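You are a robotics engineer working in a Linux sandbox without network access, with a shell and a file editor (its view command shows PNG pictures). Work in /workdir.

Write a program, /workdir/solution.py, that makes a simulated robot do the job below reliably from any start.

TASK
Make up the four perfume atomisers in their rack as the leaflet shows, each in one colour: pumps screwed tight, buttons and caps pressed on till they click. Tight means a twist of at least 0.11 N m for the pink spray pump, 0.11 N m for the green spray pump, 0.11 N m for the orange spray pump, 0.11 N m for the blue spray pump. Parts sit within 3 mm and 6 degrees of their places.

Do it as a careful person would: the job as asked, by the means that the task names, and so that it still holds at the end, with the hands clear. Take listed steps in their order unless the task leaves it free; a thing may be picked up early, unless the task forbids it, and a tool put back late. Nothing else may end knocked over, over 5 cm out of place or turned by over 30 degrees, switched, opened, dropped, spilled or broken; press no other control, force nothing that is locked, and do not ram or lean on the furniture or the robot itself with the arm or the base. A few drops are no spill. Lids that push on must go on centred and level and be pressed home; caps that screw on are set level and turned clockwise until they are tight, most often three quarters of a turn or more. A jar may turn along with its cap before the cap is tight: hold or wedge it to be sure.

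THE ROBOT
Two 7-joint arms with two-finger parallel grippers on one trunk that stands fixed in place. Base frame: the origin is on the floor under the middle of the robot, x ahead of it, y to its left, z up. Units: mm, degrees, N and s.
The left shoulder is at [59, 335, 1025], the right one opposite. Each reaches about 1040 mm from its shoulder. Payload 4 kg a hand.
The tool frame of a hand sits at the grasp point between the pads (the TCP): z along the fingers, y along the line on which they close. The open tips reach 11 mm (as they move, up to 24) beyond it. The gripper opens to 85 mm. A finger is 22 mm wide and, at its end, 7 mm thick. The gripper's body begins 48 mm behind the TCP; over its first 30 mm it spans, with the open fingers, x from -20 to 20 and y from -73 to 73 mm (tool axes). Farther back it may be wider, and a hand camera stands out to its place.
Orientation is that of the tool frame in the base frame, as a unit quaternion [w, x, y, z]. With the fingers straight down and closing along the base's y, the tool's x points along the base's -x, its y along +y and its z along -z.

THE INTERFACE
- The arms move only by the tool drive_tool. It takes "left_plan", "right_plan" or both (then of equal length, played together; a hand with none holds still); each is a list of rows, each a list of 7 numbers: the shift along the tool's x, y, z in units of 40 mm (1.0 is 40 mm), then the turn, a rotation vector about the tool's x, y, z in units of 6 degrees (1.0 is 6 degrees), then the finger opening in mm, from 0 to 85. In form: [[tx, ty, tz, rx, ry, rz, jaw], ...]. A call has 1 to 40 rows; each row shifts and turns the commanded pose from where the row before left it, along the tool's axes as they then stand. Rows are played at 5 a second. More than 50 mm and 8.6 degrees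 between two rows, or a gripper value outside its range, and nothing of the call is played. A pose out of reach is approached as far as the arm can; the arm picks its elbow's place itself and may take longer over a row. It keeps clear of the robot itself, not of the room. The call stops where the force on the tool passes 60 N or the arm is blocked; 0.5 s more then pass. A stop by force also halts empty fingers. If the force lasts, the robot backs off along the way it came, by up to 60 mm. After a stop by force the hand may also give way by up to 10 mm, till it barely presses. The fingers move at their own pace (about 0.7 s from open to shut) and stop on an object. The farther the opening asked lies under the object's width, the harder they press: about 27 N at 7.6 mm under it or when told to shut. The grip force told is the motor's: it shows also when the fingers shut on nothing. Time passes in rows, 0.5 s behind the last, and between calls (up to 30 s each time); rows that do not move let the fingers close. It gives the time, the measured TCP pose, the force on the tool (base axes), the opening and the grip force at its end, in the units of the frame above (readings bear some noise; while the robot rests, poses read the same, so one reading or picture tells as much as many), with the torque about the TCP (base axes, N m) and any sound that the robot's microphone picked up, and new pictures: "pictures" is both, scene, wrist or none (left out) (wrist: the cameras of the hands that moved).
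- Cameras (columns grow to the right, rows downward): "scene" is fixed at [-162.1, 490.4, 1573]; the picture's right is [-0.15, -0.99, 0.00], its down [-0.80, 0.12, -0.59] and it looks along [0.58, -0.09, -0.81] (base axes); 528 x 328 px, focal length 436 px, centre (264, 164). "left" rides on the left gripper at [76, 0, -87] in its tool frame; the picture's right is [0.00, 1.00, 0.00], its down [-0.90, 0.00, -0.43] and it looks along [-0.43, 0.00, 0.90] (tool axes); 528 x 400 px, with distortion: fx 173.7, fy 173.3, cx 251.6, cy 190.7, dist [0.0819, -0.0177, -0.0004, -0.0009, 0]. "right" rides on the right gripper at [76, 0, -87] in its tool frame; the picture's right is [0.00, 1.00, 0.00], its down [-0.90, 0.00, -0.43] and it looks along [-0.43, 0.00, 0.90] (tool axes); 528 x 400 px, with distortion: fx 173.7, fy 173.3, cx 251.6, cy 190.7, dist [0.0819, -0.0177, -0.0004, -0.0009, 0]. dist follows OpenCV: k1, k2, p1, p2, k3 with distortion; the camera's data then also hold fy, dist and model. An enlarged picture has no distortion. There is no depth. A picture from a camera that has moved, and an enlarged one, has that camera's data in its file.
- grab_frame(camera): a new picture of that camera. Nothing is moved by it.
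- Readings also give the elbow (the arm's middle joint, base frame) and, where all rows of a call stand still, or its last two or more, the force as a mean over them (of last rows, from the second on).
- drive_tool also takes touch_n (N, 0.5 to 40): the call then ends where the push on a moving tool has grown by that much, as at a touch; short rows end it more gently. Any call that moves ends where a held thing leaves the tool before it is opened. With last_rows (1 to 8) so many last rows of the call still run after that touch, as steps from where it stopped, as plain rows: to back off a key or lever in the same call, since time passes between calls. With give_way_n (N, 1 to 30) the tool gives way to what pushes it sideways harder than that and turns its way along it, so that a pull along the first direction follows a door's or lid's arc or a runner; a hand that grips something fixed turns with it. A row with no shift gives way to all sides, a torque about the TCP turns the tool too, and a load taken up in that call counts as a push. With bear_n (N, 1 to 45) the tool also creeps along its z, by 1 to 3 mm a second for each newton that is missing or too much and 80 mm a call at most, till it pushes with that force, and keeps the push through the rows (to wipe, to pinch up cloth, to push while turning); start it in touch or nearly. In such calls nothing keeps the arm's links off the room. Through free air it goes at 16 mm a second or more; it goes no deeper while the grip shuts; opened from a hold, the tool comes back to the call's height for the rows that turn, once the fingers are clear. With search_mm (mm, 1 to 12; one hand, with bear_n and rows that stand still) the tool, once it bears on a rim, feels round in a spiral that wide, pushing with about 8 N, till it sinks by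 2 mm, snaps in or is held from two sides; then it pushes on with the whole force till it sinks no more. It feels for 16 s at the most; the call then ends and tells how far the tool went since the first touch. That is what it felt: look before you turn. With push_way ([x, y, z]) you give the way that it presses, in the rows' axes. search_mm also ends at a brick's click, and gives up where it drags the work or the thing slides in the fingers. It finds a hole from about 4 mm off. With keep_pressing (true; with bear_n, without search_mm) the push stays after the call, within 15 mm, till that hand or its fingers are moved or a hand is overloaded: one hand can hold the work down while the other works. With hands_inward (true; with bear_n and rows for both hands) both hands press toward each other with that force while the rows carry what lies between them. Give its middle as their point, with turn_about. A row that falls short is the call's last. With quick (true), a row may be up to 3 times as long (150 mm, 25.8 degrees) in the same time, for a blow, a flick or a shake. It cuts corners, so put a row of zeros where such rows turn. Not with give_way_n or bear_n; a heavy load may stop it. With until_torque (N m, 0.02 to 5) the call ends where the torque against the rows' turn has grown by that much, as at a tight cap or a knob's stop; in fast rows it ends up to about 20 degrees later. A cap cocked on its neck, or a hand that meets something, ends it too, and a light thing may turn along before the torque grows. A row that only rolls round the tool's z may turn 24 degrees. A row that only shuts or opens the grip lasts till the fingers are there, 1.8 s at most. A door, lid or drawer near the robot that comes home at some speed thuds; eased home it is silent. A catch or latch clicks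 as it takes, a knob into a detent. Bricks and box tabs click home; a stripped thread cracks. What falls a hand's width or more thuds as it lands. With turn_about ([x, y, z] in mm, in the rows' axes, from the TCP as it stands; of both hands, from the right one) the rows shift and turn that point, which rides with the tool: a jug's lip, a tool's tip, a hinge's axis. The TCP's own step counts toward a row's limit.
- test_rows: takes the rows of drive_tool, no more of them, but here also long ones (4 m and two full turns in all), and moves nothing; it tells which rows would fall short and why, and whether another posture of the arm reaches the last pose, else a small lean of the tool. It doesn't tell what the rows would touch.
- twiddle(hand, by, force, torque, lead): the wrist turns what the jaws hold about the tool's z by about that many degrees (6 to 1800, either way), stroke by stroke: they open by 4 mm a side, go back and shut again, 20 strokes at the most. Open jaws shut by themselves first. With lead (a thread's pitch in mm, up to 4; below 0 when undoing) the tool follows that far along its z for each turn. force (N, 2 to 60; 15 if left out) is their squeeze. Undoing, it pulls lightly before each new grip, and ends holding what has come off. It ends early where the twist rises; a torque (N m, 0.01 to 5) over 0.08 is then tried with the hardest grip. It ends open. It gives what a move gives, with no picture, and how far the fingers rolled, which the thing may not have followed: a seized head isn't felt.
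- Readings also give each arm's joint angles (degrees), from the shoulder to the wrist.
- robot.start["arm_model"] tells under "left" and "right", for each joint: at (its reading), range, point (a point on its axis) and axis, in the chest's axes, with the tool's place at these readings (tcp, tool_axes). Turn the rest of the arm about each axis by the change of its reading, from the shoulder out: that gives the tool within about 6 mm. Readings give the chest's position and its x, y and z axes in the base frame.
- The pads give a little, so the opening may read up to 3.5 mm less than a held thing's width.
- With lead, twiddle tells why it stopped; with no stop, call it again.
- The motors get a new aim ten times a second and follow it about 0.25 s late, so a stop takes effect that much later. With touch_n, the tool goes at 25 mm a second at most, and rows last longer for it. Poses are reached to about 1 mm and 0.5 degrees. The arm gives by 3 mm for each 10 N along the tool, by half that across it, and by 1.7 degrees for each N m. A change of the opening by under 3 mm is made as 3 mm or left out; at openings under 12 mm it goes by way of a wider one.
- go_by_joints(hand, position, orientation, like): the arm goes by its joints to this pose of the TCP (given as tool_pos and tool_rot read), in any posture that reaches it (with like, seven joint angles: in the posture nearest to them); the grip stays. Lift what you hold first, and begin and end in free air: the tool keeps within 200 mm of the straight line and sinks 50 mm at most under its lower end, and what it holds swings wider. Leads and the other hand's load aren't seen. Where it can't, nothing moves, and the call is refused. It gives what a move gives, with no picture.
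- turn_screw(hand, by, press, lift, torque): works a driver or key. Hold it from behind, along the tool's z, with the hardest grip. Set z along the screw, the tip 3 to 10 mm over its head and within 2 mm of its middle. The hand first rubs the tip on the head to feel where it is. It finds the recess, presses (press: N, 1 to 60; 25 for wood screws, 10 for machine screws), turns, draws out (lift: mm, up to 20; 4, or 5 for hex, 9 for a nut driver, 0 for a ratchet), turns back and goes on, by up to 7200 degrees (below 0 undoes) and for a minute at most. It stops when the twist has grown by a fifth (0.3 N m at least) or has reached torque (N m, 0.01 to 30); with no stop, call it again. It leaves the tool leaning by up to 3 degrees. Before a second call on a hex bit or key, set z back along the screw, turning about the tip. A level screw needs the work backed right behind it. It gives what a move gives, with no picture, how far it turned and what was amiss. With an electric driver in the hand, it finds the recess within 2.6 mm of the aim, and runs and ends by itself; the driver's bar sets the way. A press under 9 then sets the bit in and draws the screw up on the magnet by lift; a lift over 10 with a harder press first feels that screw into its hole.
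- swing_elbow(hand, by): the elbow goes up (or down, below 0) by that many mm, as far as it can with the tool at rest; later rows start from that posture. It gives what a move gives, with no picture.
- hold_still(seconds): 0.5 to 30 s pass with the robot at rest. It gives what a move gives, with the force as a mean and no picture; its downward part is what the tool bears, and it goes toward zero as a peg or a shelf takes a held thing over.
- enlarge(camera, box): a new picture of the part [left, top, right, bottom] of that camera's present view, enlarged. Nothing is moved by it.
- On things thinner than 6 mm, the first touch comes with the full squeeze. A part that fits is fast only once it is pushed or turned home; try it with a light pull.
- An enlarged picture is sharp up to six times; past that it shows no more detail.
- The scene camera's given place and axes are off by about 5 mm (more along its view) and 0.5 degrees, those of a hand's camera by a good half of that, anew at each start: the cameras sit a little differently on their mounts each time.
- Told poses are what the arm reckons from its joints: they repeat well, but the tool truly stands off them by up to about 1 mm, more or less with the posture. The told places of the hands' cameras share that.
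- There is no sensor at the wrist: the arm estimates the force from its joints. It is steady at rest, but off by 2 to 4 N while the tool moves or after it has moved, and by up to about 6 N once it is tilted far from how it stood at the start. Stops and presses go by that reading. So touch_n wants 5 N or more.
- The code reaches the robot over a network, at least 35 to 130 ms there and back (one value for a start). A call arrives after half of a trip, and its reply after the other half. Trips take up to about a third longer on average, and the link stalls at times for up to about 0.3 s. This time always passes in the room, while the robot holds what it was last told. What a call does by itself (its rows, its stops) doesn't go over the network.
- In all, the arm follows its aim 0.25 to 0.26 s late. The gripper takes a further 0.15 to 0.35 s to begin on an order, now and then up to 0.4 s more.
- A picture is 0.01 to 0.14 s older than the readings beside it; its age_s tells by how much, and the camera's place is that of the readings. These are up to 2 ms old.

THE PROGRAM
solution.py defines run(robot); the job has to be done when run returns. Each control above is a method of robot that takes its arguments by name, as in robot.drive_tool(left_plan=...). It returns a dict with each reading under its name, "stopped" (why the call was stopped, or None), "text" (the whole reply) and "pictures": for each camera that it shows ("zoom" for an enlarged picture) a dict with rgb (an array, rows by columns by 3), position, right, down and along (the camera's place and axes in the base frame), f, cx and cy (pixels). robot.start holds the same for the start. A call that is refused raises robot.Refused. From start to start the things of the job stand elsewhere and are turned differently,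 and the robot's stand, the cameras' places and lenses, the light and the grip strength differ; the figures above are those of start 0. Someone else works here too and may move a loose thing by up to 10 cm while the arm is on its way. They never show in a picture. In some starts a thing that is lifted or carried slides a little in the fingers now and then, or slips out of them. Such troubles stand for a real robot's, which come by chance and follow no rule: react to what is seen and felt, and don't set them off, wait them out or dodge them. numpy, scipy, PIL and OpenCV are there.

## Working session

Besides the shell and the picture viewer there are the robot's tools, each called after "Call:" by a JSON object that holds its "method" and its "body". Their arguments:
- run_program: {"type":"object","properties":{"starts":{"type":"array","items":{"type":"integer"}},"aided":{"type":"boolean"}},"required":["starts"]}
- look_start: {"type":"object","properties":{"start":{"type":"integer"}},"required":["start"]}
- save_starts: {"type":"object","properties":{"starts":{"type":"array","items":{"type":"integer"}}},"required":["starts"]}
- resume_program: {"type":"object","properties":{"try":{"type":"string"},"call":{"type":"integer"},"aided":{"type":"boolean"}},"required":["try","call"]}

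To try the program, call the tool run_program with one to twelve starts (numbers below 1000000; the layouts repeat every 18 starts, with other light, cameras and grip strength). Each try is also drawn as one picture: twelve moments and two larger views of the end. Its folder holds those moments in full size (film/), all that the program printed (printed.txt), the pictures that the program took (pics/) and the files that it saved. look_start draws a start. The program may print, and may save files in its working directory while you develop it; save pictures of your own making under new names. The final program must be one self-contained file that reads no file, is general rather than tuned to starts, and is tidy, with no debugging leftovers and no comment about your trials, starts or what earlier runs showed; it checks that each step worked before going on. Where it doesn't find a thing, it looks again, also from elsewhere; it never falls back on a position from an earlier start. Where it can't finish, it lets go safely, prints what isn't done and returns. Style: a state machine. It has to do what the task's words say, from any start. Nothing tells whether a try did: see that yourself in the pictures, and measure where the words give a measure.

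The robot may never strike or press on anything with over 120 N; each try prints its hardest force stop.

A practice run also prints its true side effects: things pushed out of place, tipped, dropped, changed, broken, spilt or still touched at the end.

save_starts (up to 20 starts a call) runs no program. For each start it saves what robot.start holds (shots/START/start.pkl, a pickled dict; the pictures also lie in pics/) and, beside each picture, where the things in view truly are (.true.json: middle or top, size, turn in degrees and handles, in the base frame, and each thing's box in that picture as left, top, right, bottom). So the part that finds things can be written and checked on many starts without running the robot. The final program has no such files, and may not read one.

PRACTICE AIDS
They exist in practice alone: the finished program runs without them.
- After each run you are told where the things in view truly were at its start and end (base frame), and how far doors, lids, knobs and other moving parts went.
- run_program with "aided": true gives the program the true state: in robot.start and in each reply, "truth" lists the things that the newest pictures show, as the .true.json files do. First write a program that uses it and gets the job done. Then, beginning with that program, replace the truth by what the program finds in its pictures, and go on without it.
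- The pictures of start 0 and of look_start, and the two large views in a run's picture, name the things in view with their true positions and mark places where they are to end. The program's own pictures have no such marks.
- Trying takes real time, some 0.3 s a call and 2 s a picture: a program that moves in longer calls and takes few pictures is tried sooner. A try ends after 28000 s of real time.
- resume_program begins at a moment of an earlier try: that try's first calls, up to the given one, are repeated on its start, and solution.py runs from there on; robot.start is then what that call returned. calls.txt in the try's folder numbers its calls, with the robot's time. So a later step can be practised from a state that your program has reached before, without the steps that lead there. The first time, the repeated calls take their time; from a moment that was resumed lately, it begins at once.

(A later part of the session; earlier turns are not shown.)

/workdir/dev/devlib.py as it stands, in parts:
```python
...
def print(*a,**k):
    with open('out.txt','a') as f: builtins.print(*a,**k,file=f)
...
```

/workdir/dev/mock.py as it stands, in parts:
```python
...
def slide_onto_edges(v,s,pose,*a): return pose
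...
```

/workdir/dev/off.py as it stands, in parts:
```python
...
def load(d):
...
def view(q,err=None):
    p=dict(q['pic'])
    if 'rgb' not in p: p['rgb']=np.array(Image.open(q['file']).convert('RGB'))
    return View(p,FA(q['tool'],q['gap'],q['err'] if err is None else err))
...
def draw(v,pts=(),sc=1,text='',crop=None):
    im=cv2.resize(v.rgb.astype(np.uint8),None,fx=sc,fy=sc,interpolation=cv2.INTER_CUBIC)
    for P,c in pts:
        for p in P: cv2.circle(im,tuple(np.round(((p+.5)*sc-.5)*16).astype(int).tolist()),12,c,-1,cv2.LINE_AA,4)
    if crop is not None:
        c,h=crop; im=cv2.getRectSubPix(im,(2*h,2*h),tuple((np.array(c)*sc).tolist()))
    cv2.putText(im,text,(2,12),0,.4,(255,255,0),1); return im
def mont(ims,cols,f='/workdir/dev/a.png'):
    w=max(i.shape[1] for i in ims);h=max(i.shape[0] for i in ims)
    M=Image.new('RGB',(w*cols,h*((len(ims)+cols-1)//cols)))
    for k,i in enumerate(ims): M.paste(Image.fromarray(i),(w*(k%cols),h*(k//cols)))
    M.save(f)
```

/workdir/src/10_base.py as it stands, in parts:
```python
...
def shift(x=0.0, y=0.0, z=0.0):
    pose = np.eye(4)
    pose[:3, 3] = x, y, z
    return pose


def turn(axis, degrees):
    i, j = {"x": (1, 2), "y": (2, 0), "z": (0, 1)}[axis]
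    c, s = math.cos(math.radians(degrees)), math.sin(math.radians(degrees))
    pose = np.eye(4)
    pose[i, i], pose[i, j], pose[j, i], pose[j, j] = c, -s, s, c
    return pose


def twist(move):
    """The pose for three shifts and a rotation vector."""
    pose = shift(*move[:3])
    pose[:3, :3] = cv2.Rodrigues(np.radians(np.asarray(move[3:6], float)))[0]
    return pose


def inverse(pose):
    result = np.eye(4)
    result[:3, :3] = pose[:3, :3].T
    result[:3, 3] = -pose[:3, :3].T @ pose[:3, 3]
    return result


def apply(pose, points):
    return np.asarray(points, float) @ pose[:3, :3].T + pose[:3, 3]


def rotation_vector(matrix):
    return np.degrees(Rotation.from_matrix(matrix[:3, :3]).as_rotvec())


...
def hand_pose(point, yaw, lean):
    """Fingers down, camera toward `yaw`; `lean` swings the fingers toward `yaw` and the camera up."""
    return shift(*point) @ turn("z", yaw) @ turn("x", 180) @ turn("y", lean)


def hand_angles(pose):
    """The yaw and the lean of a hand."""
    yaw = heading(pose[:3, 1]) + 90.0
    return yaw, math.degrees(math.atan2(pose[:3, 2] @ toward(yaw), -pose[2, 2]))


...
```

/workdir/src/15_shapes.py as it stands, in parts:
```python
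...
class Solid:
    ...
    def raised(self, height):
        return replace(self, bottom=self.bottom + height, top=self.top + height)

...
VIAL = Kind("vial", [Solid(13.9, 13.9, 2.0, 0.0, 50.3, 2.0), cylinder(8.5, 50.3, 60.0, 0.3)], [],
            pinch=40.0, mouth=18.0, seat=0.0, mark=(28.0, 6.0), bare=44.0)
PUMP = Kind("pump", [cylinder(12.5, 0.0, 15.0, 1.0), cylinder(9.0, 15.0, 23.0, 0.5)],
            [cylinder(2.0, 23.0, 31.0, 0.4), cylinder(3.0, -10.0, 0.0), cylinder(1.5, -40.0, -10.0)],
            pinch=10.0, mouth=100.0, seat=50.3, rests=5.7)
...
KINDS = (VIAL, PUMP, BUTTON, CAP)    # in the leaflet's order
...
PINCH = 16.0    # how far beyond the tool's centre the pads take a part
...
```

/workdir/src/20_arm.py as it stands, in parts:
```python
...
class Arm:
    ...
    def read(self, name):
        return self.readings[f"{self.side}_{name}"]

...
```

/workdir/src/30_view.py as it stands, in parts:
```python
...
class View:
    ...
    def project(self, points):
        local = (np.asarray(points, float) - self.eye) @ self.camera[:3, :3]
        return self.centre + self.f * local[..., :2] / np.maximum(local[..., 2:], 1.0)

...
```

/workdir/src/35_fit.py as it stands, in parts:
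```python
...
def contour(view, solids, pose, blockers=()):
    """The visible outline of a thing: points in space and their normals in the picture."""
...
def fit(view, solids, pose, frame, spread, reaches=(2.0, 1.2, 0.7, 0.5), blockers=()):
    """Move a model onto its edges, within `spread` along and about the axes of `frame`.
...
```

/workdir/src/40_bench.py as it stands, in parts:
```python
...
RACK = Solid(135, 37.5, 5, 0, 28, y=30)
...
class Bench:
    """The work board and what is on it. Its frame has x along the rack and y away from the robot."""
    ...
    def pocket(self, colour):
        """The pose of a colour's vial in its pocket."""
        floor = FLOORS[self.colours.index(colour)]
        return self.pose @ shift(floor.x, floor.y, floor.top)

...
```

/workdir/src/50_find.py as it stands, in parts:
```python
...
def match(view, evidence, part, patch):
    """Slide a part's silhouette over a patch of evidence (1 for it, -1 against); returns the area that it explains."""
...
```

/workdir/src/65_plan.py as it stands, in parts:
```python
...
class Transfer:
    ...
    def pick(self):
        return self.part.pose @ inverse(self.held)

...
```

```bash
cd /workdir && sed -n '547,612p' runs/015_start3/out.txt | sed -E 's/ T \[[^]]*\]//; s/ q \[[^]]*\]//' | cut -c1-230
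```

```text
== seek orange vial t=448.8
  #263 drive l n8 t=451.0 p [495.6 542.3 863.5] e [-0.21  0.25 -0.31] F [-0.9 -1.  -0.8] g 85.0 0.1  
  #264 pic85 seek_orange_vial
    [take_in<seek]  
  #265 pic86 seek_orange_vial
    [take_in<seek]  
   -> orange vial mid[532.78 561.64 796.54] st0 yaw46 top-19 sc0.86 d4.2 faced=False TRUE ([534.0, 561.0, 798.0], -45.0, 0)
== face orange vial t=451.0
  #266 drive l n9 t=454.1 p [496.6 413.7 841.2] e [-0.31  0.43 -0.6 ] F [ 0.  -0.9 -0.4] g 85.0 0.1  
  #267 pic87 face_orange_vial
    [slide_onto_edges<find_front] d[-0.98 -0.11  0.  ] r[0. 0. 0.] 
    [settle<find_front] sup 0.65 orange vial mid[531.9  561.9  796.54] st0 yaw45 top-29 sc0.86 d4.2 faced=False TRUE ([534.0, 561.0, 798.0], -45.0, 0) 
    [colour_share<find_front] 0.90 
    [find_mark<find_front] 270.0 of [0, 270] pale [0.03 0.7 ] 
   -> orange vial mid[532.78 561.64 796.54] st0 yaw-44 top-19 sc0.86 d4.2 faced=True TRUE ([534.0, 561.0, 798.0], -45.0, 0)
== pick orange vial t=454.1
    [plan<pick] left pick[-44.  -0.] put[-45.   0.] final=True open44 cost16 goal[533.26 560.24 766.54] held[-0.  0. 56.] 
  #268 drive l n14 t=458.0 p [531.9 562.2 856.3] e [-0.91  0.58 -0.33] F [ 0.1 -1.1  0.3] g 44.5 0.0  
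  #269 pic88 pick_orange_vial
    [slide_onto_edges<pick] d[-0.42 -0.43  0.  ] r[0. 0. 0.] 
    [settle<pick] sup 0.82 orange vial mid[532.38 561.32 796.54] st0 yaw-45 top-47 sc0.86 d4.2 faced=True TRUE ([534.0, 561.0, 798.0], -45.0, 0) 
    [colour_share<pick] 1.00 
  #270 drive l n1 t=459.1 p [531.9 562.2 856.5] e [-0.49  0.87 -0.13] F [ 0.2 -1.3  0.1] g 44.5 0.1  
  #271 drive l n9 t=461.4 p [531.3 561.8 822.6] e [-1.09  0.47  0.07] F [ 0.6 -1.3  1.7] g 44.5 0.0 {'touch_n': 9.0} 
  #272 drive l n1 t=462.9 p [531.3 561.7 822.4] e [-1.09  0.37 -0.13] F [ 0.7 -1.4  2. ] g 28.1 24.1  
  #273 pic89 pick_orange_vial
    [fit<held_as_seen] sup 0.77 d[ 0.75 -1.24  0.22] r[-1.1  -1.01  0.04] 
  #274 drive l n3 t=464.2 p [531.9 562.  842.6] e [-0.49  0.67  0.07] F [ 0.2 -0.7 -1.1] g 28.1 23.6  
== insert orange vial t=464.2
  #275 drive l n9 t=466.6 p [502.1 592.9 881.2] e [ 1.78  0.52 10.77] F [-1.3 -4.1 16. ] g 28.1 23.6  
  #276 hold_ l n0 t=467.7 p [502.5 592.7 880.8] e [ 2.18  0.32 10.37] F [-0.5 -4.  15.5] g 28.1 23.9 {'seconds': 0.5} 
  #277 drive l n1 t=468.5 p [504.2 591.1 873.9] e [ 3.92 -1.19  3.51] F [ 4.  -4.6 19.3] g 28.1 23.8  
orange vial, INSERT: the left arm fell short
== recover orange vial t=468.5
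  #278 hold_ l n0 t=469.6 p [504.4 590.4 871.6] e [ 0.2 -0.7 -2.3] F [ 5.2 -4.9 16. ] g 28.1 23.3 {'seconds': 0.5} 
  #279 drive l n8 t=471.8 p [524.3 563.9 858.4] e [ -6.96   2.18 -11.97] F [ 1.4  0.1 -0.5] g 28.1 23.2  
  #280 hold_ l n0 t=472.9 p [524.2 563.9 858.5] e [ -7.06   2.18 -11.87] F [ 1.2  0.1 -1.1] g 28.1 23.7 {'seconds': 0.5} 
  #281 drive l n1 t=473.7 p [531.5 562.  870.5] e [0.19 0.29 0.09] F [-0.2 -1.3 -1.5] g 28.1 23.9  
  #282 drive l n17 t=477.5 p [532.4 561.7 830.7] e [ 1.13 -0.02  8.29] F [ 0.9 -1.9  0.6] g 28.1 23.5 {'touch_n': 6.0} ["stopped in row 16 (left hand): the force on the tool changed by as much as was asked; the commanded pose now 
  #283 drive l n1 t=478.8 p [531.7 561.6 830.7] e [-0.7 -0.1  0. ] F [ 1.1 -1.2 -0.1] g 38.6 0.0  
  #284 drive l n4 t=480.2 p [531.5 562.  871.3] e [-0.94  0.29  0.6 ] F [ 0.3 -0.8 -0.6] g 38.6 0.1  
== seek orange vial t=480.2
  #285 drive l n14 t=484.5 p [495.7 543.1 863.9] e [-0.18  0.17 -0.  ] F [-0.9 -1.  -0.4] g 85.0 0.1  
  #286 pic90 seek_orange_vial
    [take_in<seek]  
  #287 pic91 seek_orange_vial
    [take_in<seek]  cpu0.6
   -> orange vial mid[540.52 552.77 798.44] st90 yaw-62 top-45 sc0.61 d4.2 faced=False TRUE ([542.0, 552.0, 800.0], -45.0, 67)
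== face orange vial t=484.5
   -> orange vial mid[540.52 552.77 798.44] st90 yaw-62 top-45 sc0.61 d4.2 faced=False TRUE ([542.0, 552.0, 800.0], -45.0, 67)
== pick orange vial t=484.5
    [plan<pick] left pick[-45. -15.] put[-38.  60.] final=False open44 cost68 goal[555.33 392.73 759.62] held[-38.64  -0.    26.35] cpu0.5
  #288 drive l n10 t=489.5 p [383.8 612.1 999. ] e [-0.15 -0.74 -1.01] F [ 1.  -0.4  0.7] g 44.5 0.1  
  #289 go_by l n0 t=494.0 p [384.1 613.2 999.8] e [ 0.15  0.36 -0.21] F [ 0.5 -1.4  0.3] g 44.5 0.1  
  #290 drive l n12 t=497.0 p [550.1 542.7 842.9] e [-0.44 -0.05 -0.49] F [ 0.6 -0.9 -0.4] g 44.5 0.0  
  #291 pic92 pick_orange_vial
    [slide_onto_edges<pick] d[ 4.57 -4.58  0.  ] r[0. 0. 0.] 
    [settle<pick] sup 0.36 orange vial mid[545.77 547.34 798.44] st90 yaw-74 top-44 sc0.61 d4.2 faced=False TRUE ([542.0, 552.0, 800.0], -45.0, 67) 
orange vial, PICK: it is no longer where it was
== recover orange vial t=497.0
  #292 hold_ l n0 t=498.3 p [550.1 542.7 843. ] e [-0.44 -0.05 -0.39] F [ 0.6 -0.9 -0.3] g 44.5 0.1 {'seconds': 0.5} 
  #293 drive l n1 t=499.4 p [550.1 542.8 843.4] e [0.  0.1 0.4] F [ 0.3 -0.8 -0.2] g 54.2 0.1  
  #294 drive l n4 t=500.9 p [550.7 542.9 883.7] e [0.59 0.2  0.65] F [ 0.6 -0.8 -1.5] g 54.2 0.0  
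== seek pink pump t=500.9
  #295 drive l n13 t=504.8 p [620.1 400.1 880.2] e [ 0.04 -0.12 -0.1 ] F [-0.6 -0.1  0.7] g 85.0 0.1  
  #296 pic93 seek_pink_pump
```

```bash
cd /workdir && for s in 0 1 2 3; do awk '/^== /{st=$2} st=="check" && /   -> /{print}' runs/015_start$s/out.txt | sed -E 's/ +-> //; s/st0 //; s/top[-0-9]+ sc.*TRUE//' | grep -E "button|vial|cap" | tr -s ' ' | tr '\n' ';'; echo; done; grep -h "find_mark<find_front" runs/015_start0/out.txt | tail -8 | cut -c1-120; cat dev/lab.py; cat runs/015_start0/printed.txt | tail -20
```

```text
pink vial mid[444.64 579.47 797.27] yaw-45 ([444.0, 580.0, 798.0], -45.0, 0);green vial mid[489.84 534.16 797.27] yaw-45 ([490.0, 535.0, 798.0], -45.0, 0);orange vial mid[535.03 488.84 797.27] yaw-45 ([534.0, 490.0, 798.0], -45.0, 0);blue vial mid[580.22 443.53 797.27] yaw-45 ([580.0, 445.0, 798.0], -45.0, 0);pink button mid[444.64 579.47 847.77] yaw-45 ([445.0, 581.0, 849.0], -43.0, 0);green button mid[489.84 534.16 847.77] yaw-45 ([490.0, 535.0, 849.0], -45.0, 0);orange button mid[535.03 488.84 847.77] yaw-45 ([535.0, 489.0, 849.0], -47.0, 0);blue button mid[580.22 443.53 847.77] yaw-45 ([580.0, 443.0, 849.0], -43.0, 0);pink cap mid[444.64 579.47 846.07] yaw-45 ([445.0, 580.0, 847.0], 94.0, 0);green cap mid[489.84 534.16 846.07] yaw-45 ([490.0, 535.0, 847.0], -82.0, 0);orange cap mid[535.03 488.84 846.07] yaw-45 ([535.0, 489.0, 847.0], -116.0, 0);blue cap mid[580.22 443.53 846.07] yaw-45 ([580.0, 443.0, 847.0], 39.0, 0);
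pink vial mid[724.67 -4.07 797.09] yaw-90 ([724.0, -5.0, 798.0], -90.0, 0);green vial mid[724.54 -68.07 797.09] yaw-90 ([725.0, -69.0, 798.0], -90.0, 0);orange vial mid[ 724.41 -132.07 797.09] yaw-90 ([725.0, -133.0, 798.0], -90.0, 0);blue vial mid[ 724.27 -196.07 797.09] yaw-90 ([724.0, -197.0, 798.0], -90.0, 0);pink button mid[724.67 -4.07 847.59] yaw-90 ([725.0, -4.0, 849.0], -88.0, 0);green button mid[724.54 -68.07 847.59] yaw-90 ([724.0, -69.0, 849.0], -89.0, 0);orange button mid[ 724.41 -132.07 847.59] yaw-90 ([724.0, -132.0, 849.0], -91.0, 0);blue button mid[ 724.27 -196.07 847.59] yaw-90 ([724.0, -196.0, 849.0], -91.0, 0);pink cap mid[724.67 -4.07 845.89] yaw-90 ([726.0, -4.0, 847.0], -119.0, 0);green cap mid[724.54 -68.07 845.89] yaw-90 ([725.0, -68.0, 847.0], 67.0, 0);orange cap mid[ 724.41 -132.07 845.89] yaw-90 ([724.0, -132.0, 847.0], -148.0, 0);blue cap mid[ 724.27 -196.07 845.89] yaw-90 ([724.0, -196.0, 847.0], 33.0, 0);
green vial mid[722.98 -15.66 799.96] yaw-90 ([724.0, -17.0, 798.0], -90.0, 0);orange vial mid[723.24 -79.66 799.96] yaw-90 ([725.0, -81.0, 798.0], -89.0, 0);blue vial mid[ 723.5 -143.66 799.96] yaw-90 ([725.0, -145.0, 798.0], -90.0, 0);green button mid[722.98 -15.66 850.46] yaw-90 ([724.0, -17.0, 849.0], -92.0, 0);orange button mid[723.24 -79.66 850.46] yaw-90 ([723.0, -81.0, 849.0], -89.0, 0);blue button mid[ 723.5 -143.66 850.46] yaw-90 ([723.0, -145.0, 849.0], -91.0, 0);green cap mid[722.98 -15.66 848.76] yaw-90 ([724.0, -18.0, 847.0], -21.0, 0);orange cap mid[723.24 -79.66 848.76] yaw-90 ([723.0, -81.0, 847.0], 4.0, 0);blue cap mid[ 723.5 -143.66 848.76] yaw-90 ([723.0, -145.0, 847.0], -175.0, 0);
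pink vial mid[442.37 650.36 796.54] yaw-45 ([444.0, 651.0, 798.0], -45.0, 0);green vial mid[487.81 605.3 796.54] yaw-45 ([490.0, 605.0, 798.0], -45.0, 0);blue vial mid[578.71 515.17 796.54] yaw-45 ([580.0, 516.0, 798.0], -45.0, 0);pink button mid[442.37 650.36 847.04] yaw-45 ([445.0, 652.0, 849.0], -43.0, 0);green button mid[487.81 605.3 847.04] yaw-45 ([490.0, 606.0, 849.0], -44.0, 0);blue button mid[578.71 515.17 847.04] yaw-45 ([579.0, 514.0, 849.0], -45.0, 0);pink cap mid[442.37 650.36 845.34] yaw-45 ([445.0, 652.0, 847.0], -142.0, 0);green cap mid[487.81 605.3 845.34] yaw-45 ([490.0, 606.0, 847.0], -163.0, 0);blue cap mid[578.71 515.17 845.34] yaw-45 ([579.0, 514.0, 847.0], -18.0, 0);
    [find_mark<find_front] 144.80216576941743 of 30 pale 0.8884260654449463 
    [find_mark<find_front] None of 30 pale 0.27184540033340454 
    [find_mark<find_front] None of 29 pale 0.0 
    [find_mark<find_front] 338.107852577115 of 30 pale 0.963348925113678 
    [find_mark<find_front] None of 29 pale 0.03136336803436279 
    [find_mark<find_front] None of 30 pale 0.013644218444824219 
    [find_mark<find_front] 72.05677540292591 of 30 pale 0.9329085350036621 
    [find_mark<find_front] -2.6400864587710067 of 30 pale 1.0 
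exec(open('dev/off.py').read())
TN={'vial':'perfume vial','pump':'spray pump','button':'spray button','cap':'atomiser cap'}
ims=[];out=[]
for r in sys.argv[1:]:
    L=load(r); n=0
    for q in L:
        m=re.fullmatch(r'(face|check)_(\w+)_vial',q['tag'])
        if not m: continue
        t=[t for t in q['truth'] or [] if t['name']==f'{m[2]} perfume vial']
        v=view(q)
        if not t or t[0]['tilt']: continue
        t=t[0]; pose=shift(*t['centre'])@turn('z',t['yaw'])@shift(z=-30)
        p=Part(m[2],VIAL,pose)
        if np.linalg.norm(v.project(p.middle)-[264,200])>70: continue
        if r.endswith('t2') and m[2]=='pink':
            n+=1
            if n>6: continue
        p.pose=slide_onto_edges(v,VIAL.coloured,p.pose,4.0); settle(v,p)
        for a in open_sides(p,v.eye,[0,90,180,270],[]):
            P=p.pose@turn('z',a)
            xs,zs=np.meshgrid(np.arange(-15,15,.4),np.arange(52,-2,-.4))
            im=v.sample(v.rgb,v.project(apply(P,np.stack([xs,xs*0-13.9,zs],-1)))).astype(np.uint8)
            out.append((r,q['i'],m[2],a,v,Part(m[2],VIAL,P)))
            if a==0 or len(out)%4==0:
                cv2.putText(im,f"{paleness(v,p,P):.2f}",(2,10),0,.35,(255,255,0),1); ims.append(im)
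mont(ims,16)
def ink(view,pose):
    face=grid((-8,8),(-VIAL.radius,)*2,(26,41),0.5).reshape(33,31,3)
    level=view.sample(view.contrast[...,0],view.project(apply(pose,face)))
    return np.percentile(cv2.morphologyEx(level,cv2.MORPH_BLACKHAT,np.ones((9,9),np.uint8)),90)
a=[(round(float(ink(v,p.pose)),3),c[0]) for r,i,c,an,v,p in out if an==0]; b=[(round(float(ink(v,p.pose)),3),c[0]) for r,i,c,an,v,p in out if an!=0]
print(sorted(a)[:12],sorted(a)[-1]);print(sorted(b)[-12:],len(a),len(b))
blue vial, INSERT: the left arm fell short
blue vial, INSERT: the left arm fell short
orange pump, SCREW: it turns without getting tight
orange pump, SCREW: it jams after 716 degrees
blue pump, SCREW: it turns without getting tight
All four atomisers are made up.
```

```bash
cd /workdir && cat > dev/sup.py <<'E'
import re,sys
from collections import defaultdict
D=defaultdict(list)
for r in sys.argv[1:]:
    for l in open(f'runs/{r}/out.txt'):
        if l.startswith('== '): st=l.split(); continue
        m=re.match(r'\s+\[(\w+)<(\w+)\] (?:sup )?([01]\.\d\d) ',l)
        if m: D[(m[1],m[2],st[1],st[3])].append(float(m[3]))
for k,v in sorted(D.items()): print(*k,len(v),*sorted(v)[:5])
E
python3 dev/sup.py 015_start0 015_start1 015_start2 015_start3
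```

```text
colour_share check check button 14 0.93 0.97 0.97 0.97 0.97
colour_share check check cap 14 0.88 0.88 0.89 0.91 0.91
colour_share check check pump 14 0.89 0.91 0.91 0.91 0.92
colour_share check check vial 15 0.69 0.69 0.71 0.71 0.72
colour_share find_front face button 50 0.82 0.93 0.94 0.94 0.95
colour_share find_front face vial 72 0.73 0.77 0.78 0.83 0.83
colour_share pick pick button 19 0.85 0.93 0.94 0.95 0.96
colour_share pick pick cap 24 0.81 0.93 0.94 0.94 0.97
colour_share pick pick pump 14 0.85 0.86 0.86 0.86 0.87
colour_share pick pick vial 46 0.66 0.77 0.8 0.83 0.84
fit held_as_seen insert button 18 0.77 0.8 0.83 0.83 0.87
fit held_as_seen insert cap 14 0.83 0.83 0.83 0.86 0.88
fit held_as_seen insert pump 14 0.8 0.88 0.9 0.92 0.94
fit held_as_seen insert vial 15 0.74 0.77 0.77 0.77 0.78
fit held_as_seen pick button 19 0.7 0.73 0.8 0.8 0.8
fit held_as_seen pick cap 24 0.55 0.74 0.76 0.76 0.76
fit held_as_seen pick pump 14 0.81 0.87 0.87 0.9 0.92
fit held_as_seen pick vial 46 0.67 0.68 0.7 0.7 0.7
fit held_as_seen set_down button 1 0.93
fit held_as_seen set_down cap 10 0.76 0.81 0.86 0.86 0.88
fit held_as_seen set_down vial 22 0.68 0.71 0.71 0.75 0.75
fit measure_rack find_rack vial 5 0.78 0.85 0.85 0.87 0.91
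fit sight_pocket insert button 18 0.73 0.73 0.73 0.74 0.79
fit sight_pocket insert cap 14 0.63 0.67 0.74 0.75 0.75
fit sight_pocket insert pump 14 0.68 0.83 0.85 0.86 0.87
fit sight_pocket insert vial 15 0.58 0.62 0.63 0.66 0.67
fit sight_pocket screw pump 25 0.36 0.51 0.51 0.51 0.56
settle check check button 14 0.73 0.77 0.77 0.77 0.8
settle check check cap 14 0.57 0.6 0.62 0.69 0.71
settle check check pump 14 0.36 0.49 0.49 0.5 0.52
settle check check vial 15 0.57 0.6 0.6 0.62 0.62
settle find_front face button 50 0.6 0.7 0.83 0.83 0.83
settle find_front face vial 72 0.44 0.45 0.48 0.5 0.53
settle pick pick button 19 0.67 0.7 0.73 0.8 0.8
settle pick pick cap 24 0.55 0.75 0.76 0.78 0.8
settle pick pick pump 14 0.49 0.51 0.55 0.62 0.81
settle pick pick vial 47 0.36 0.44 0.45 0.56 0.58
```

```bash
cd /workdir && cat > dev/ph.py <<'E'
exec(open('dev/off.py').read())
ims=[]
for r in sys.argv[1:]:
    L=load(r); txt=open(f'runs/{r}/out.txt').read()
    m=re.findall(r'   board \[([^\]]*)\] (\S+)',txt)[-1]; B=shift(*map(float,m[0].split()))@turn('z',float(m[1]))
    b=Bench(B,['pink','green','orange','blue'])
    for q in L:
        m=re.fullmatch(r'check_(\w+)_pump',q['tag'])
        if not m: continue
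        v=view(q); P=b.pocket(m[1]); mid=apply(P,[0,0,60])
        if np.linalg.norm(v.project(mid)-[264,200])>70: continue
        bl=[(RACK,B)]; out=[]
        for h in (-3,0,2,4,5.7):
            solids=[VIAL.coloured[0]]+[s.raised(PUMP.seat+h) for s in PUMP.coloured+PUMP.white[:1]]
            s=slide_onto_edges(v,solids,P,5.0,bl); s,sup=fit(v,solids,s,shift(*mid),[3,3,0,0,0,.5],blockers=bl); out.append(sup)
            if h==0: s0=s; ims.append(draw(v,[(v.project(contour(v,solids,s,bl)[0]),(255,255,0))],1,f'{sup:.2f}',(v.project(mid),150)))
        print(r,m[1],np.array(out),s0[:3,3]-P[:3,3])
mont(ims[:12],4)
E
python3 dev/ph.py 015_start0 015_start1 015_start2 015_start3
```

```text
015_start0 pink [0.7  0.7  0.52 0.43 0.41] [-0.41  0.55 -0.  ]
015_start0 green [0.73 0.67 0.52 0.43 0.41] [-0.35 -0.07 -0.  ]
015_start0 orange [0.54 0.53 0.39 0.37 0.38] [-1.09 -1.14 -0.  ]
015_start0 blue [0.6  0.57 0.49 0.47 0.4 ] [-0.58 -0.69 -0.  ]
015_start1 pink [0.64 0.79 0.59 0.54 0.48] [ 0.5  -0.15 -0.  ]
015_start1 green [0.61 0.72 0.56 0.54 0.48] [ 0.16  0.1  -0.  ]
015_start1 orange [0.53 0.57 0.47 0.4  0.42] [-0.42 -0.4  -0.  ]
015_start1 blue [0.61 0.7  0.54 0.47 0.41] [-1.14 -1.19 -0.  ]
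015_start2 orange [0.63 0.49 0.36 0.39 0.37] [-3.76  0.01 -0.  ]
015_start2 blue [0.66 0.53 0.45 0.38 0.3 ] [-4.79 -0.44 -0.  ]
015_start2 green [0.74 0.52 0.44 0.41 0.37] [-3.   -0.31 -0.  ]
015_start3 pink [0.72 0.77 0.66 0.48 0.47] [-1.12  1.82 -0.  ]
015_start3 green [0.74 0.8  0.68 0.56 0.5 ] [-0.68  2.06 -0.  ]
015_start3 blue [0.85 0.79 0.64 0.55 0.47] [-2.46  0.13 -0.  ]
```

View /workdir/dev/a.png

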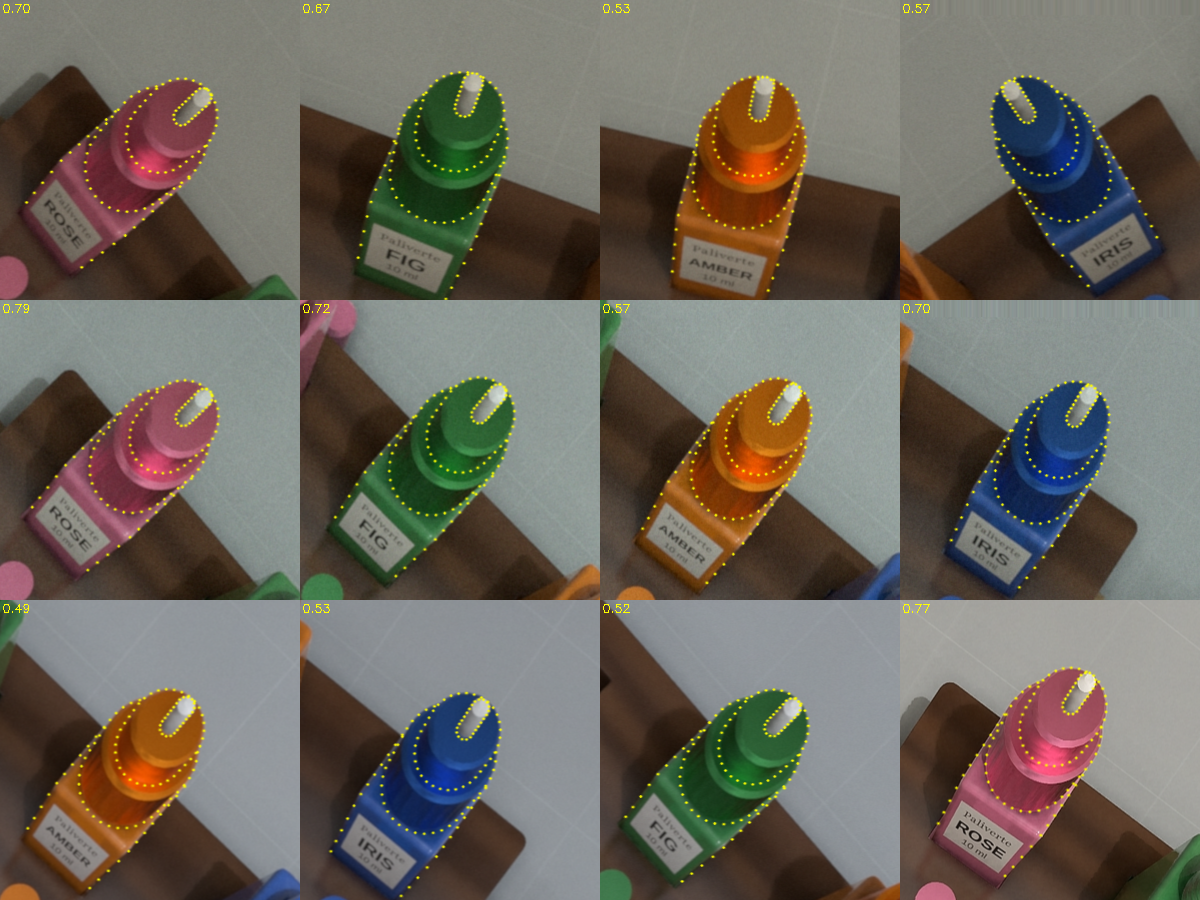

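```bash
cd /workdir && cat > dev/ph2.py <<'E'
exec(open('dev/off.py').read())
from collections import defaultdict
D=defaultdict(list)
for r in sys.argv[1:]:
    L=load(r); txt=open(f'runs/{r}/out.txt').read()
    m=re.findall(r'   board \[([^\]]*)\] (\S+)',txt)[-1]; B=shift(*map(float,m[0].split()))@turn('z',float(m[1]))
    b=Bench(B,['pink','green','orange','blue'])
    for q in L:
        m=re.fullmatch(r'check_(\w+)_(\w+)',q['tag'])
        if not m: continue
        k=[x.name for x in KINDS].index(m[2])
        v=view(q); P=b.pocket(m[1]); mid=apply(P,[0,0,KINDS[k].seat+KINDS[k].height/2])
        if np.linalg.norm(v.project(mid)-[264,200])>40: continue
        bl=[(RACK,B)]; out=[]
        for n in range(4):
            solids=[s.raised(x.seat) for x in KINDS[:n+1] for s in x.coloured+x.white[:1]]
            s=slide_onto_edges(v,solids,P,5.0,bl); s,sup=fit(v,solids,s,shift(*mid),[3,3,0,0,0,.5],blockers=bl); out.append(sup)
        D[m[2]].append(out)
for k,v in D.items(): print(k); print(np.array(v).T)
E
python3 dev/ph2.py 015_start0 015_start1 015_start2 015_start3
```

```text
vial
[[0.66 0.55 0.54 0.84 0.64 0.69 0.62 0.7  0.62 0.67 0.82 0.84 0.77 0.6 ]
 [0.28 0.21 0.38 0.24 0.31 0.4  0.3  0.27 0.23 0.23 0.27 0.3  0.28 0.28]
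 [0.24 0.27 0.38 0.3  0.29 0.41 0.29 0.32 0.25 0.27 0.29 0.27 0.3  0.31]
 [0.28 0.33 0.37 0.39 0.35 0.42 0.4  0.41 0.4  0.4  0.4  0.36 0.48 0.44]]
pump
[[0.27 0.4  0.5  0.39 0.34 0.42 0.33 0.46 0.45]
 [0.7  0.68 0.55 0.79 0.72 0.5  0.52 0.8  0.79]
 [0.47 0.45 0.44 0.51 0.49 0.38 0.3  0.56 0.63]
 [0.31 0.41 0.39 0.38 0.37 0.48 0.36 0.39 0.49]]
button
[[0.33 0.43 0.5  0.39 0.39 0.48 0.54 0.36 0.36 0.47 0.54]
 [0.46 0.53 0.48 0.53 0.55 0.56 0.56 0.52 0.46 0.62 0.65]
 [0.68 0.73 0.65 0.7  0.76 0.71 0.72 0.64 0.64 0.87 0.84]
 [0.36 0.42 0.41 0.35 0.41 0.44 0.53 0.51 0.46 0.47 0.44]]
cap
[[0.34 0.37 0.46 0.33 0.42 0.56 0.48 0.45 0.44 0.55 0.48 0.48]
 [0.33 0.36 0.35 0.29 0.33 0.49 0.38 0.33 0.5  0.38 0.39 0.37]
 [0.38 0.42 0.42 0.4  0.35 0.41 0.34 0.39 0.51 0.43 0.47 0.5 ]
 [0.79 0.8  0.69 0.78 0.8  0.77 0.76 0.51 0.51 0.58 0.89 0.91]]
```

```bash
cd /workdir && cat > dev/hold.py <<'E'
exec(open('dev/off.py').read())
import time
K={k.name:k for k in KINDS}
def cases(r):
    L=load(r); txt=open(f'runs/{r}/out.txt').read(); prev=''
    for blk in re.split(r'\n(?=== )',txt):
        h=blk.split('\n')[0].split()
        if len(h)>3 and h[1] in('insert','set_down') and 'check_hold' in blk:
            i=int(re.search(r' pic(\d+) ',blk)[1]); q=L[i-1]; kind=K[h[3]]
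            pl=re.search(r'pick\[([^\]]*)\] put\[([^\]]*)\].*held\[([^\]]*)\]',prev); lean=float(pl[1].split()[1])
            st=re.search(r'settle<pick.* mid\[([^\]]*)\] st(\d+) yaw(\S+) top(\S+)',prev); mid=np.array(st[1].split(),float)
            if st[2]=='0':
                pose=shift(*mid)@turn('z',float(st[3]))@shift(z=-kind.height/2)
                p=L[int(re.findall(r' pic(\d+) ',prev)[-1])-1]
                yield h,q,kind,inverse(p['tool'])@pose
        prev=blk
def solids_of(kind): return kind.coloured+kind.white[:1]
def two(v,kind,held):
    frame=hand_pose(apply(v.tool,[0,0,PINCH]),hand_angles(v.tool)[0],0); pose=v.tool@held; S=solids_of(kind)
    kept=fit(v,S,pose,frame,[1.5,0.5,0,0,0,0.5])
    slid=max((fit(v,S,frame@twist([0,0,drop,0,tilt,0])@inverse(frame)@pose,frame,[1.5,0.5,3,0,6,0.5],(3.5,2.2,1.2,0.7,0.5)) for drop in (0,6) for tilt in (0,-12,12)),key=lambda x:x[1])
    return frame,kept,slid
def d(frame,a,b):
    m=inverse(frame)@a@inverse(b)@frame; return f"({m[0,3]:4.1f},{m[1,3]:4.1f},{m[2,3]:4.1f},{rotation_vector(m)[1]:5.1f})"
if __name__=='__main__':
  for r in sys.argv[1:]:
    for h,q,kind,held in cases(r):
        if h[1]=='set_down': continue
        v=view(q); t=time.time(); frame,kept,slid=two(v,kind,held); t=time.time()-t; pose=v.tool@held
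        s=f"{r[-1]} {h[2][0]} {h[3][:4]} kept {kept[1]:.2f}{d(frame,kept[0],pose)} slid {slid[1]:.2f}{d(frame,slid[0],pose)}"
        for mv in ([0,0,5,0,0,0],[0,0,0,0,6,0],[0,0,3,0,-15,0]):
            h2=inverse(v.tool)@frame@inverse(twist(mv))@inverse(frame)@pose
            _,k2,s2=two(v,kind,h2); s+=f" | {k2[1]:.2f} {s2[1]:.2f}{d(frame,s2[0],pose)}"
        print(s)
  print(t)
E
python3 dev/hold.py 015_start0 015_start1 015_start3
```

```text
0 p vial kept 0.87(-0.8,-0.4,-0.0,  0.0) slid 0.93(-0.5,-0.4,-0.5,  0.2) | 0.42 0.90(-0.4,-0.4,-0.9,  0.1) | 0.60 0.91(-0.6,-0.4,-0.5,  0.3) | 0.37 0.89(-0.5,-0.4,-0.7,  0.3)
0 g vial kept 0.65(-0.1,-0.1, 0.0,  0.0) slid 0.81(-0.8,-0.2, 1.9,  0.6) | 0.34 0.81(-0.8,-0.2, 2.0,  0.6) | 0.42 0.81(-0.8,-0.2, 2.0,  0.6) | 0.25 0.81(-0.9,-0.2, 2.2,  0.7)
0 o vial kept 0.64( 0.5, 1.5, 0.0,  0.0) slid 0.80( 0.1, 1.6, 1.1,  0.8) | 0.43 0.78( 0.1, 1.6, 1.2,  0.8) | 0.53 0.78( 0.1, 1.6, 1.0,  0.6) | 0.30 0.77( 0.2, 1.6, 0.8,  0.7)
0 b vial kept 0.62(-0.3, 0.2, 0.0,  0.0) slid 0.77(-0.6, 0.1, 1.2,  0.6) | 0.39 0.76(-0.6, 0.1, 1.3,  0.6) | 0.47 0.77(-0.6, 0.1, 1.1,  0.4) | 0.35 0.76(-0.5, 0.1, 0.9,  0.6)
0 p pump kept 0.92( 0.0,-0.5,-0.0,  0.0) slid 0.93(-0.1,-0.5, 0.3,  0.6) | 0.43 0.92(-0.0,-0.5, 0.1,  0.5) | 0.61 0.93(-0.1,-0.5, 0.3,  0.7) | 0.32 0.93( 0.0,-0.5, 0.0,  0.4)
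0 g pump kept 0.93(-0.3,-0.7, 0.0,  0.0) slid 0.96(-0.5,-0.7, 0.4,  0.6) | 0.45 0.96(-0.5,-0.7, 0.4,  0.7) | 0.55 0.96(-0.5,-0.7, 0.4,  0.7) | 0.35 0.96(-0.5,-0.7, 0.3,  0.6)
0 o pump kept 0.92( 0.3, 0.7, 0.0, -0.0) slid 0.96( 0.1, 0.7, 0.6,  0.0) | 0.42 0.96( 0.0, 0.7, 0.7,  0.0) | 0.58 0.96( 0.0, 0.7, 0.7,  0.1) | 0.29 0.96(-0.0, 0.7, 0.8,  0.2)
0 b pump kept 0.92(-0.1, 0.2, 0.0, -0.0) slid 0.95(-0.3, 0.2, 0.6,  0.2) | 0.45 0.92(-0.1, 0.2,-0.0, -0.2) | 0.56 0.93(-0.3, 0.2, 0.5,  0.1) | 0.40 0.93(-0.3, 0.2, 0.5,  0.2)
0 p butt kept 0.87(-0.1,-0.1, 0.0, -0.0) slid 1.00(-2.4,-0.1, 3.0,  7.5) | 0.47 1.00(-2.1,-0.1, 2.5,  7.4) | 0.73 1.00(-1.8,-0.1, 2.4,  4.8) | 0.63 1.00(-1.8,-0.1, 1.8,  7.4)
0 g butt kept 0.90(-0.4,-0.2,-0.0,  0.0) slid 1.00(-1.2,-0.2, 1.6,  4.6) | 0.50 1.00(-1.7,-0.2, 2.6,  6.6) | 0.60 1.00(-0.9,-0.2, 0.9,  1.9) | 0.41 1.00(-1.2,-0.2, 1.4,  4.7)
0 o butt kept 0.93(-0.2,-0.4,-0.0,  0.0) slid 1.00(-1.5,-0.4, 1.4,  5.3) | 0.67 1.00(-2.0,-0.5, 2.1,  7.4) | 0.70 1.00(-0.9,-0.4, 0.8,  2.9) | 0.60 1.00(-1.7,-0.4, 1.5,  7.2)
0 b butt kept 0.90( 0.4,-0.0,-0.0,  0.0) slid 1.00(-1.1,-0.0, 1.6,  6.7) | 0.47 1.00(-1.7,-0.0, 2.2,  8.8) | 0.70 1.00(-1.4,-0.0, 2.2,  6.2) | 0.47 1.00(-1.4,-0.0, 1.6,  8.6)
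0 p cap kept 0.93(-0.4, 0.2,-0.0,  0.0) slid 1.00(-0.8, 0.2, 0.5,  1.5) | 0.39 1.00(-1.1, 0.1, 0.8,  2.3) | 0.63 1.00(-1.1, 0.1, 0.9,  2.4) | 0.39 0.98(-0.6, 0.2, 0.1,  1.2)
0 g cap kept 0.81(-0.2,-0.3,-0.0,  0.0) slid 0.90(-2.3,-0.4, 3.1,  5.1) | 0.35 0.88(-1.3,-0.4, 1.6,  2.7) | 0.58 0.88(-1.2,-0.4, 1.5,  2.4) | 0.43 0.90(-2.3,-0.4, 3.1,  5.4)
0 o cap kept 0.93(-0.4, 0.0,-0.0, -0.0) slid 0.95(-0.2, 0.0,-0.2, -0.8) | 0.42 0.93(-0.3, 0.0,-0.2, -0.1) | 0.61 0.95(-0.9, 0.0, 0.8,  1.0) | 0.39 0.93(-0.5, 0.0, 0.1,  0.2)
0 b cap kept 0.86( 0.3, 0.2, 0.0, -0.0) slid 0.93(-0.4, 0.2, 1.4,  0.6) | 0.43 0.95(-1.0, 0.2, 2.1,  2.0) | 0.52 0.95(-1.0, 0.2, 2.2,  1.9) | 0.41 0.93(-1.2, 0.1, 2.4,  2.6)
1 p vial kept 0.73( 0.3, 1.0, 0.0,  0.0) slid 0.75(-0.4, 1.0, 1.9,  0.8) | 0.40 0.76(-0.1, 1.0, 1.0,  0.6) | 0.40 0.75(-0.3, 1.0, 1.7,  0.7) | 0.28 0.75(-0.3, 1.0, 1.5,  0.7)
1 g vial kept 0.62(-2.1, 0.1, 0.0, -0.0) slid 0.79(-2.8, 0.1, 1.4,  0.6) | 0.37 0.79(-2.8, 0.1, 1.5,  0.6) | 0.35 0.77(-2.8, 0.1, 1.5,  0.7) | 0.31 0.78(-3.0, 0.1, 1.8,  0.8)
1 o vial kept 0.77(-2.4, 0.5, 0.0, -0.0) slid 0.78(-2.9, 0.6, 1.0,  0.4) | 0.35 0.81(-3.0, 0.6, 1.2,  0.5) | 0.38 0.82(-3.0, 0.6, 1.2,  0.6) | 0.25 0.81(-3.1, 0.6, 1.5,  0.7)
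1 b vial kept 0.71(-0.8, 0.1, 0.0,  0.0) slid 0.77(-1.2, 0.1, 1.3,  0.7) | 0.42 0.80(-1.0, 0.0, 0.7,  0.4) | 0.44 0.77(-1.2, 0.1, 1.3,  0.6) | 0.34 0.78(-1.1, 0.1, 1.1,  0.6)
1 p pump kept 0.80( 1.3, 0.2,-0.0,  0.0) slid 0.80( 1.4, 0.2,-0.4,  0.2) | 0.32 0.79( 1.4, 0.2,-0.5,  0.2) | 0.52 0.79( 1.4, 0.2,-0.3,  0.2) | 0.34 0.77( 1.3, 0.2,-0.1,  0.3)
1 g pump kept 0.90( 0.0,-0.8, 0.0, -0.0) slid 0.95(-0.4,-0.8, 1.1,  0.1) | 0.42 0.95(-0.3,-0.8, 0.8, -0.1) | 0.59 0.95(-0.4,-0.8, 1.0,  0.1) | 0.39 0.95(-0.5,-0.8, 1.2,  0.2)
1 o pump kept 0.98(-0.7, 0.6, 0.0, -0.0) slid 1.00(-1.0, 0.6, 0.7, -0.1) | 0.44 1.00(-1.0, 0.6, 0.5, -0.2) | 0.66 1.00(-1.0, 0.6, 0.6, -0.1) | 0.34 1.00(-1.0, 0.6, 0.6, -0.1)
1 b pump kept 0.96( 0.1,-0.0, 0.0, -0.0) slid 0.98(-0.4,-0.0, 1.1,  0.1) | 0.44 0.98(-0.4,-0.0, 1.0,  0.0) | 0.62 0.98(-0.4,-0.0, 1.1,  0.1) | 0.33 0.98(-0.4,-0.0, 1.1,  0.1)
1 p butt kept 0.90( 0.0,-0.4,-0.0,  0.0) slid 0.97(-1.9,-0.4, 4.4,  7.2) | 0.63 0.97(-1.4,-0.4, 3.1,  5.8) | 0.67 0.97(-0.6,-0.4, 1.4,  2.2) | 0.65 0.97(-2.4,-0.4, 4.0, 12.1)
1 p butt kept 0.90( 0.4,-1.0,-0.0,  0.0) slid 0.97(-0.8,-1.0, 2.6,  4.3) | 0.57 0.97(-1.3,-1.0, 3.3,  6.7) | 0.63 0.97(-1.3,-1.0, 3.6,  6.2) | 0.61 0.97(-1.8,-1.0, 4.3,  8.4)
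1 g butt kept 0.90( 0.2, 0.2,-0.0,  0.0) slid 0.97(-0.0, 0.3,-0.1,  2.6) | 0.77 0.97(-0.1, 0.3,-0.2,  3.4) | 0.67 0.97(-0.4, 0.3, 0.7,  4.0) | 0.61 0.97(-3.2, 0.3, 5.6, 16.0)
1 g butt kept 0.93( 0.5,-0.7,-0.0,  0.0) slid 0.97(-1.6,-0.7, 4.2,  8.6) | 0.73 0.93(-0.0,-0.7, 0.6,  3.0) | 0.63 0.93( 0.5,-0.7,-0.5,  1.3) | 0.57 1.00(-3.1,-0.6, 6.1, 16.9)
1 o butt kept 0.77(-1.1, 1.7,-0.0,  0.0) slid 0.90(-1.5, 1.8, 3.2,-11.4) | 0.63 0.90(-2.2, 1.8, 1.7,  4.9) | 0.37 0.90(-2.3, 1.7, 2.6,  4.3) | 0.28 0.97(-4.2, 1.8, 5.5, 13.6)
1 b butt kept 0.73( 0.2,-0.3, 0.0,  0.0) slid 0.93(-2.3,-0.3, 4.2,  7.4) | 0.70 0.87(-2.1,-0.3, 3.3,  8.0) | 0.70 0.90(-1.8,-0.3, 4.3,  2.9) | 0.60 0.90(-3.6,-0.3, 4.8, 20.6)
1 p cap kept 0.81( 0.1, 0.3, 0.0,  0.0) slid 0.90(-2.0, 0.3, 5.8,  5.2) | 0.47 0.86(-0.1, 0.3, 0.5,  0.6) | 0.62 0.88(-1.8, 0.3, 2.1,-10.3) | 0.46 0.90(-2.1, 0.3, 6.0,  5.8)
1 g cap kept 0.88(-0.4,-0.6,-0.0,  0.0) slid 0.98(-1.2,-0.6, 1.3,  1.9) | 0.45 1.00(-1.5,-0.6, 1.8,  2.7) | 0.65 0.98(-1.5,-0.6, 2.0,  2.9) | 0.48 0.98(-1.1,-0.6, 1.2,  1.7)
1 o cap kept 0.88(-0.2, 0.2,-0.0,  0.0) slid 0.93(-0.4, 0.2, 0.3,  0.6) | 0.44 1.00(-0.8, 0.2, 0.9,  1.3) | 0.64 1.00(-0.8, 0.2, 0.9,  1.2) | 0.36 0.93(-0.4, 0.2, 0.2,  0.5)
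1 b cap kept 0.81( 0.1,-0.1, 0.0, -0.0) slid 0.95(-0.9,-0.1, 1.7,  0.9) | 0.42 0.95(-1.1,-0.1, 2.1,  1.6) | 0.66 0.95(-1.3,-0.1, 2.4,  1.9) | 0.44 0.95(-1.5,-0.1, 2.8,  2.6)
3 p vial kept 0.77( 0.1, 0.4,-0.0,  0.0) slid 0.86(-0.0, 0.4,-0.1,  0.3) | 0.37 0.86(-0.0, 0.4, 0.0,  0.2) | 0.53 0.84( 0.0, 0.4,-0.1,  0.2) | 0.31 0.82(-0.2, 0.4, 0.3,  0.4)
3 g vial kept 0.79( 0.2,-0.1, 0.0,  0.0) slid 0.88(-0.3,-0.1, 0.8,  0.4) | 0.36 0.90(-0.1,-0.1, 0.5,  0.4) | 0.54 0.88(-0.4,-0.1, 0.9,  0.5) | 0.28 0.88(-0.3,-0.1, 0.7,  0.5)
3 b vial kept 0.74(-0.0,-0.1, 0.0,  0.0) slid 0.82(-0.6,-0.1, 1.3,  0.6) | 0.40 0.88(-0.3,-0.1, 0.7,  0.2) | 0.49 0.82(-0.6,-0.1, 1.4,  0.6) | 0.23 0.81(-0.5,-0.1, 1.2,  0.5)
3 o vial kept 0.81( 0.2,-0.6, 0.0,  0.0) slid 0.81(-0.3,-0.5, 1.1,  0.6) | 0.36 0.82( 0.0,-0.6, 0.5,  0.2) | 0.52 0.82(-0.4,-0.5, 1.2,  0.6) | 0.27 0.81(-0.2,-0.6, 0.9,  0.5)
3 p pump kept 0.94(-0.3, 0.0, 0.0, -0.0) slid 0.95(-0.6, 0.0, 0.7, -0.0) | 0.40 0.95(-0.6, 0.0, 0.7,  0.0) | 0.59 0.98(-0.6, 0.1, 0.7, -0.2) | 0.38 0.95(-0.6, 0.0, 0.7,  0.1)
3 g pump kept 0.92(-0.0,-0.5, 0.0, -0.0) slid 0.96(-0.5,-0.5, 1.0,  0.2) | 0.31 0.96(-0.5,-0.5, 0.9,  0.1) | 0.55 0.96(-0.5,-0.5, 1.0,  0.2) | 0.39 0.96(-0.5,-0.5, 1.0,  0.2)
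3 b pump kept 0.92(-0.1, 0.2, 0.0, -0.0) slid 0.96(-0.5, 0.1, 0.8, -0.1) | 0.42 0.96(-0.4, 0.1, 0.7, -0.1) | 0.58 0.96(-0.5, 0.1, 0.8, -0.1) | 0.39 0.96(-0.5, 0.1, 0.8, -0.1)
3 p butt kept 0.83( 1.1,-1.1, 0.0,  0.0) slid 0.90( 0.2,-1.1, 1.8,  1.2) | 0.43 0.97(-1.3,-1.1, 2.6, 11.1) | 0.77 0.93(-0.2,-1.1, 1.7,  5.2) | 0.73 1.00(-1.7,-1.1, 3.1, 13.0)
3 g butt kept 0.90( 0.7,-0.5,-0.0,  0.0) slid 1.00(-1.6,-0.6, 2.5,  9.4) | 0.35 1.00(-1.3,-0.6, 1.9,  9.4) | 0.67 1.00(-1.1,-0.6, 2.0,  6.8) | 0.73 1.00(-1.7,-0.6, 2.4, 10.9)
3 g butt kept 0.97( 0.1, 1.1,-0.0,  0.0) slid 1.00(-1.9, 1.2, 2.1,  8.5) | 0.67 0.97(-1.6, 1.1, 1.6,  8.9) | 0.67 1.00(-1.4, 1.1, 1.7,  6.1) | 0.67 0.97(-2.0, 1.1, 2.0, 10.4)
3 b butt kept 0.80( 1.3, 0.7, 0.0,  0.0) slid 0.97(-1.5, 0.7, 4.1, 10.1) | 0.48 0.97(-1.3, 0.7, 3.1, 12.6) | 0.80 0.93(-0.8, 0.7, 3.5,  5.9) | 0.60 0.97(-1.7, 0.7, 3.6, 14.1)
3 p cap kept 0.83(-0.5,-0.7,-0.0,  0.0) slid 0.86(-0.8,-0.7, 0.3,  1.4) | 0.44 0.88(-1.1,-0.7, 0.7,  2.2) | 0.58 0.88(-1.1,-0.7, 0.8,  2.3) | 0.37 0.83(-0.6,-0.7, 0.0,  1.2)
3 g cap kept 0.95( 0.3, 0.4,-0.0,  0.0) slid 0.95( 0.3, 0.4,-0.2,  0.4) | 0.41 0.90( 0.8, 0.5,-0.8, -0.7) | 0.63 0.90( 0.7, 0.5,-0.6, -0.6) | 0.44 0.95( 0.3, 0.4,-0.1,  0.3)
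3 b cap kept 0.79( 0.6,-0.0, 0.0, -0.0) slid 0.95(-0.6, 0.0, 1.7,  2.2) | 0.39 0.88(-1.1, 0.1, 2.5,  3.5) | 0.50 0.90(-0.3, 0.0, 1.4,  1.4) | 0.55 0.93(-0.6, 0.0, 1.6,  2.4)
0.03249788284301758
```

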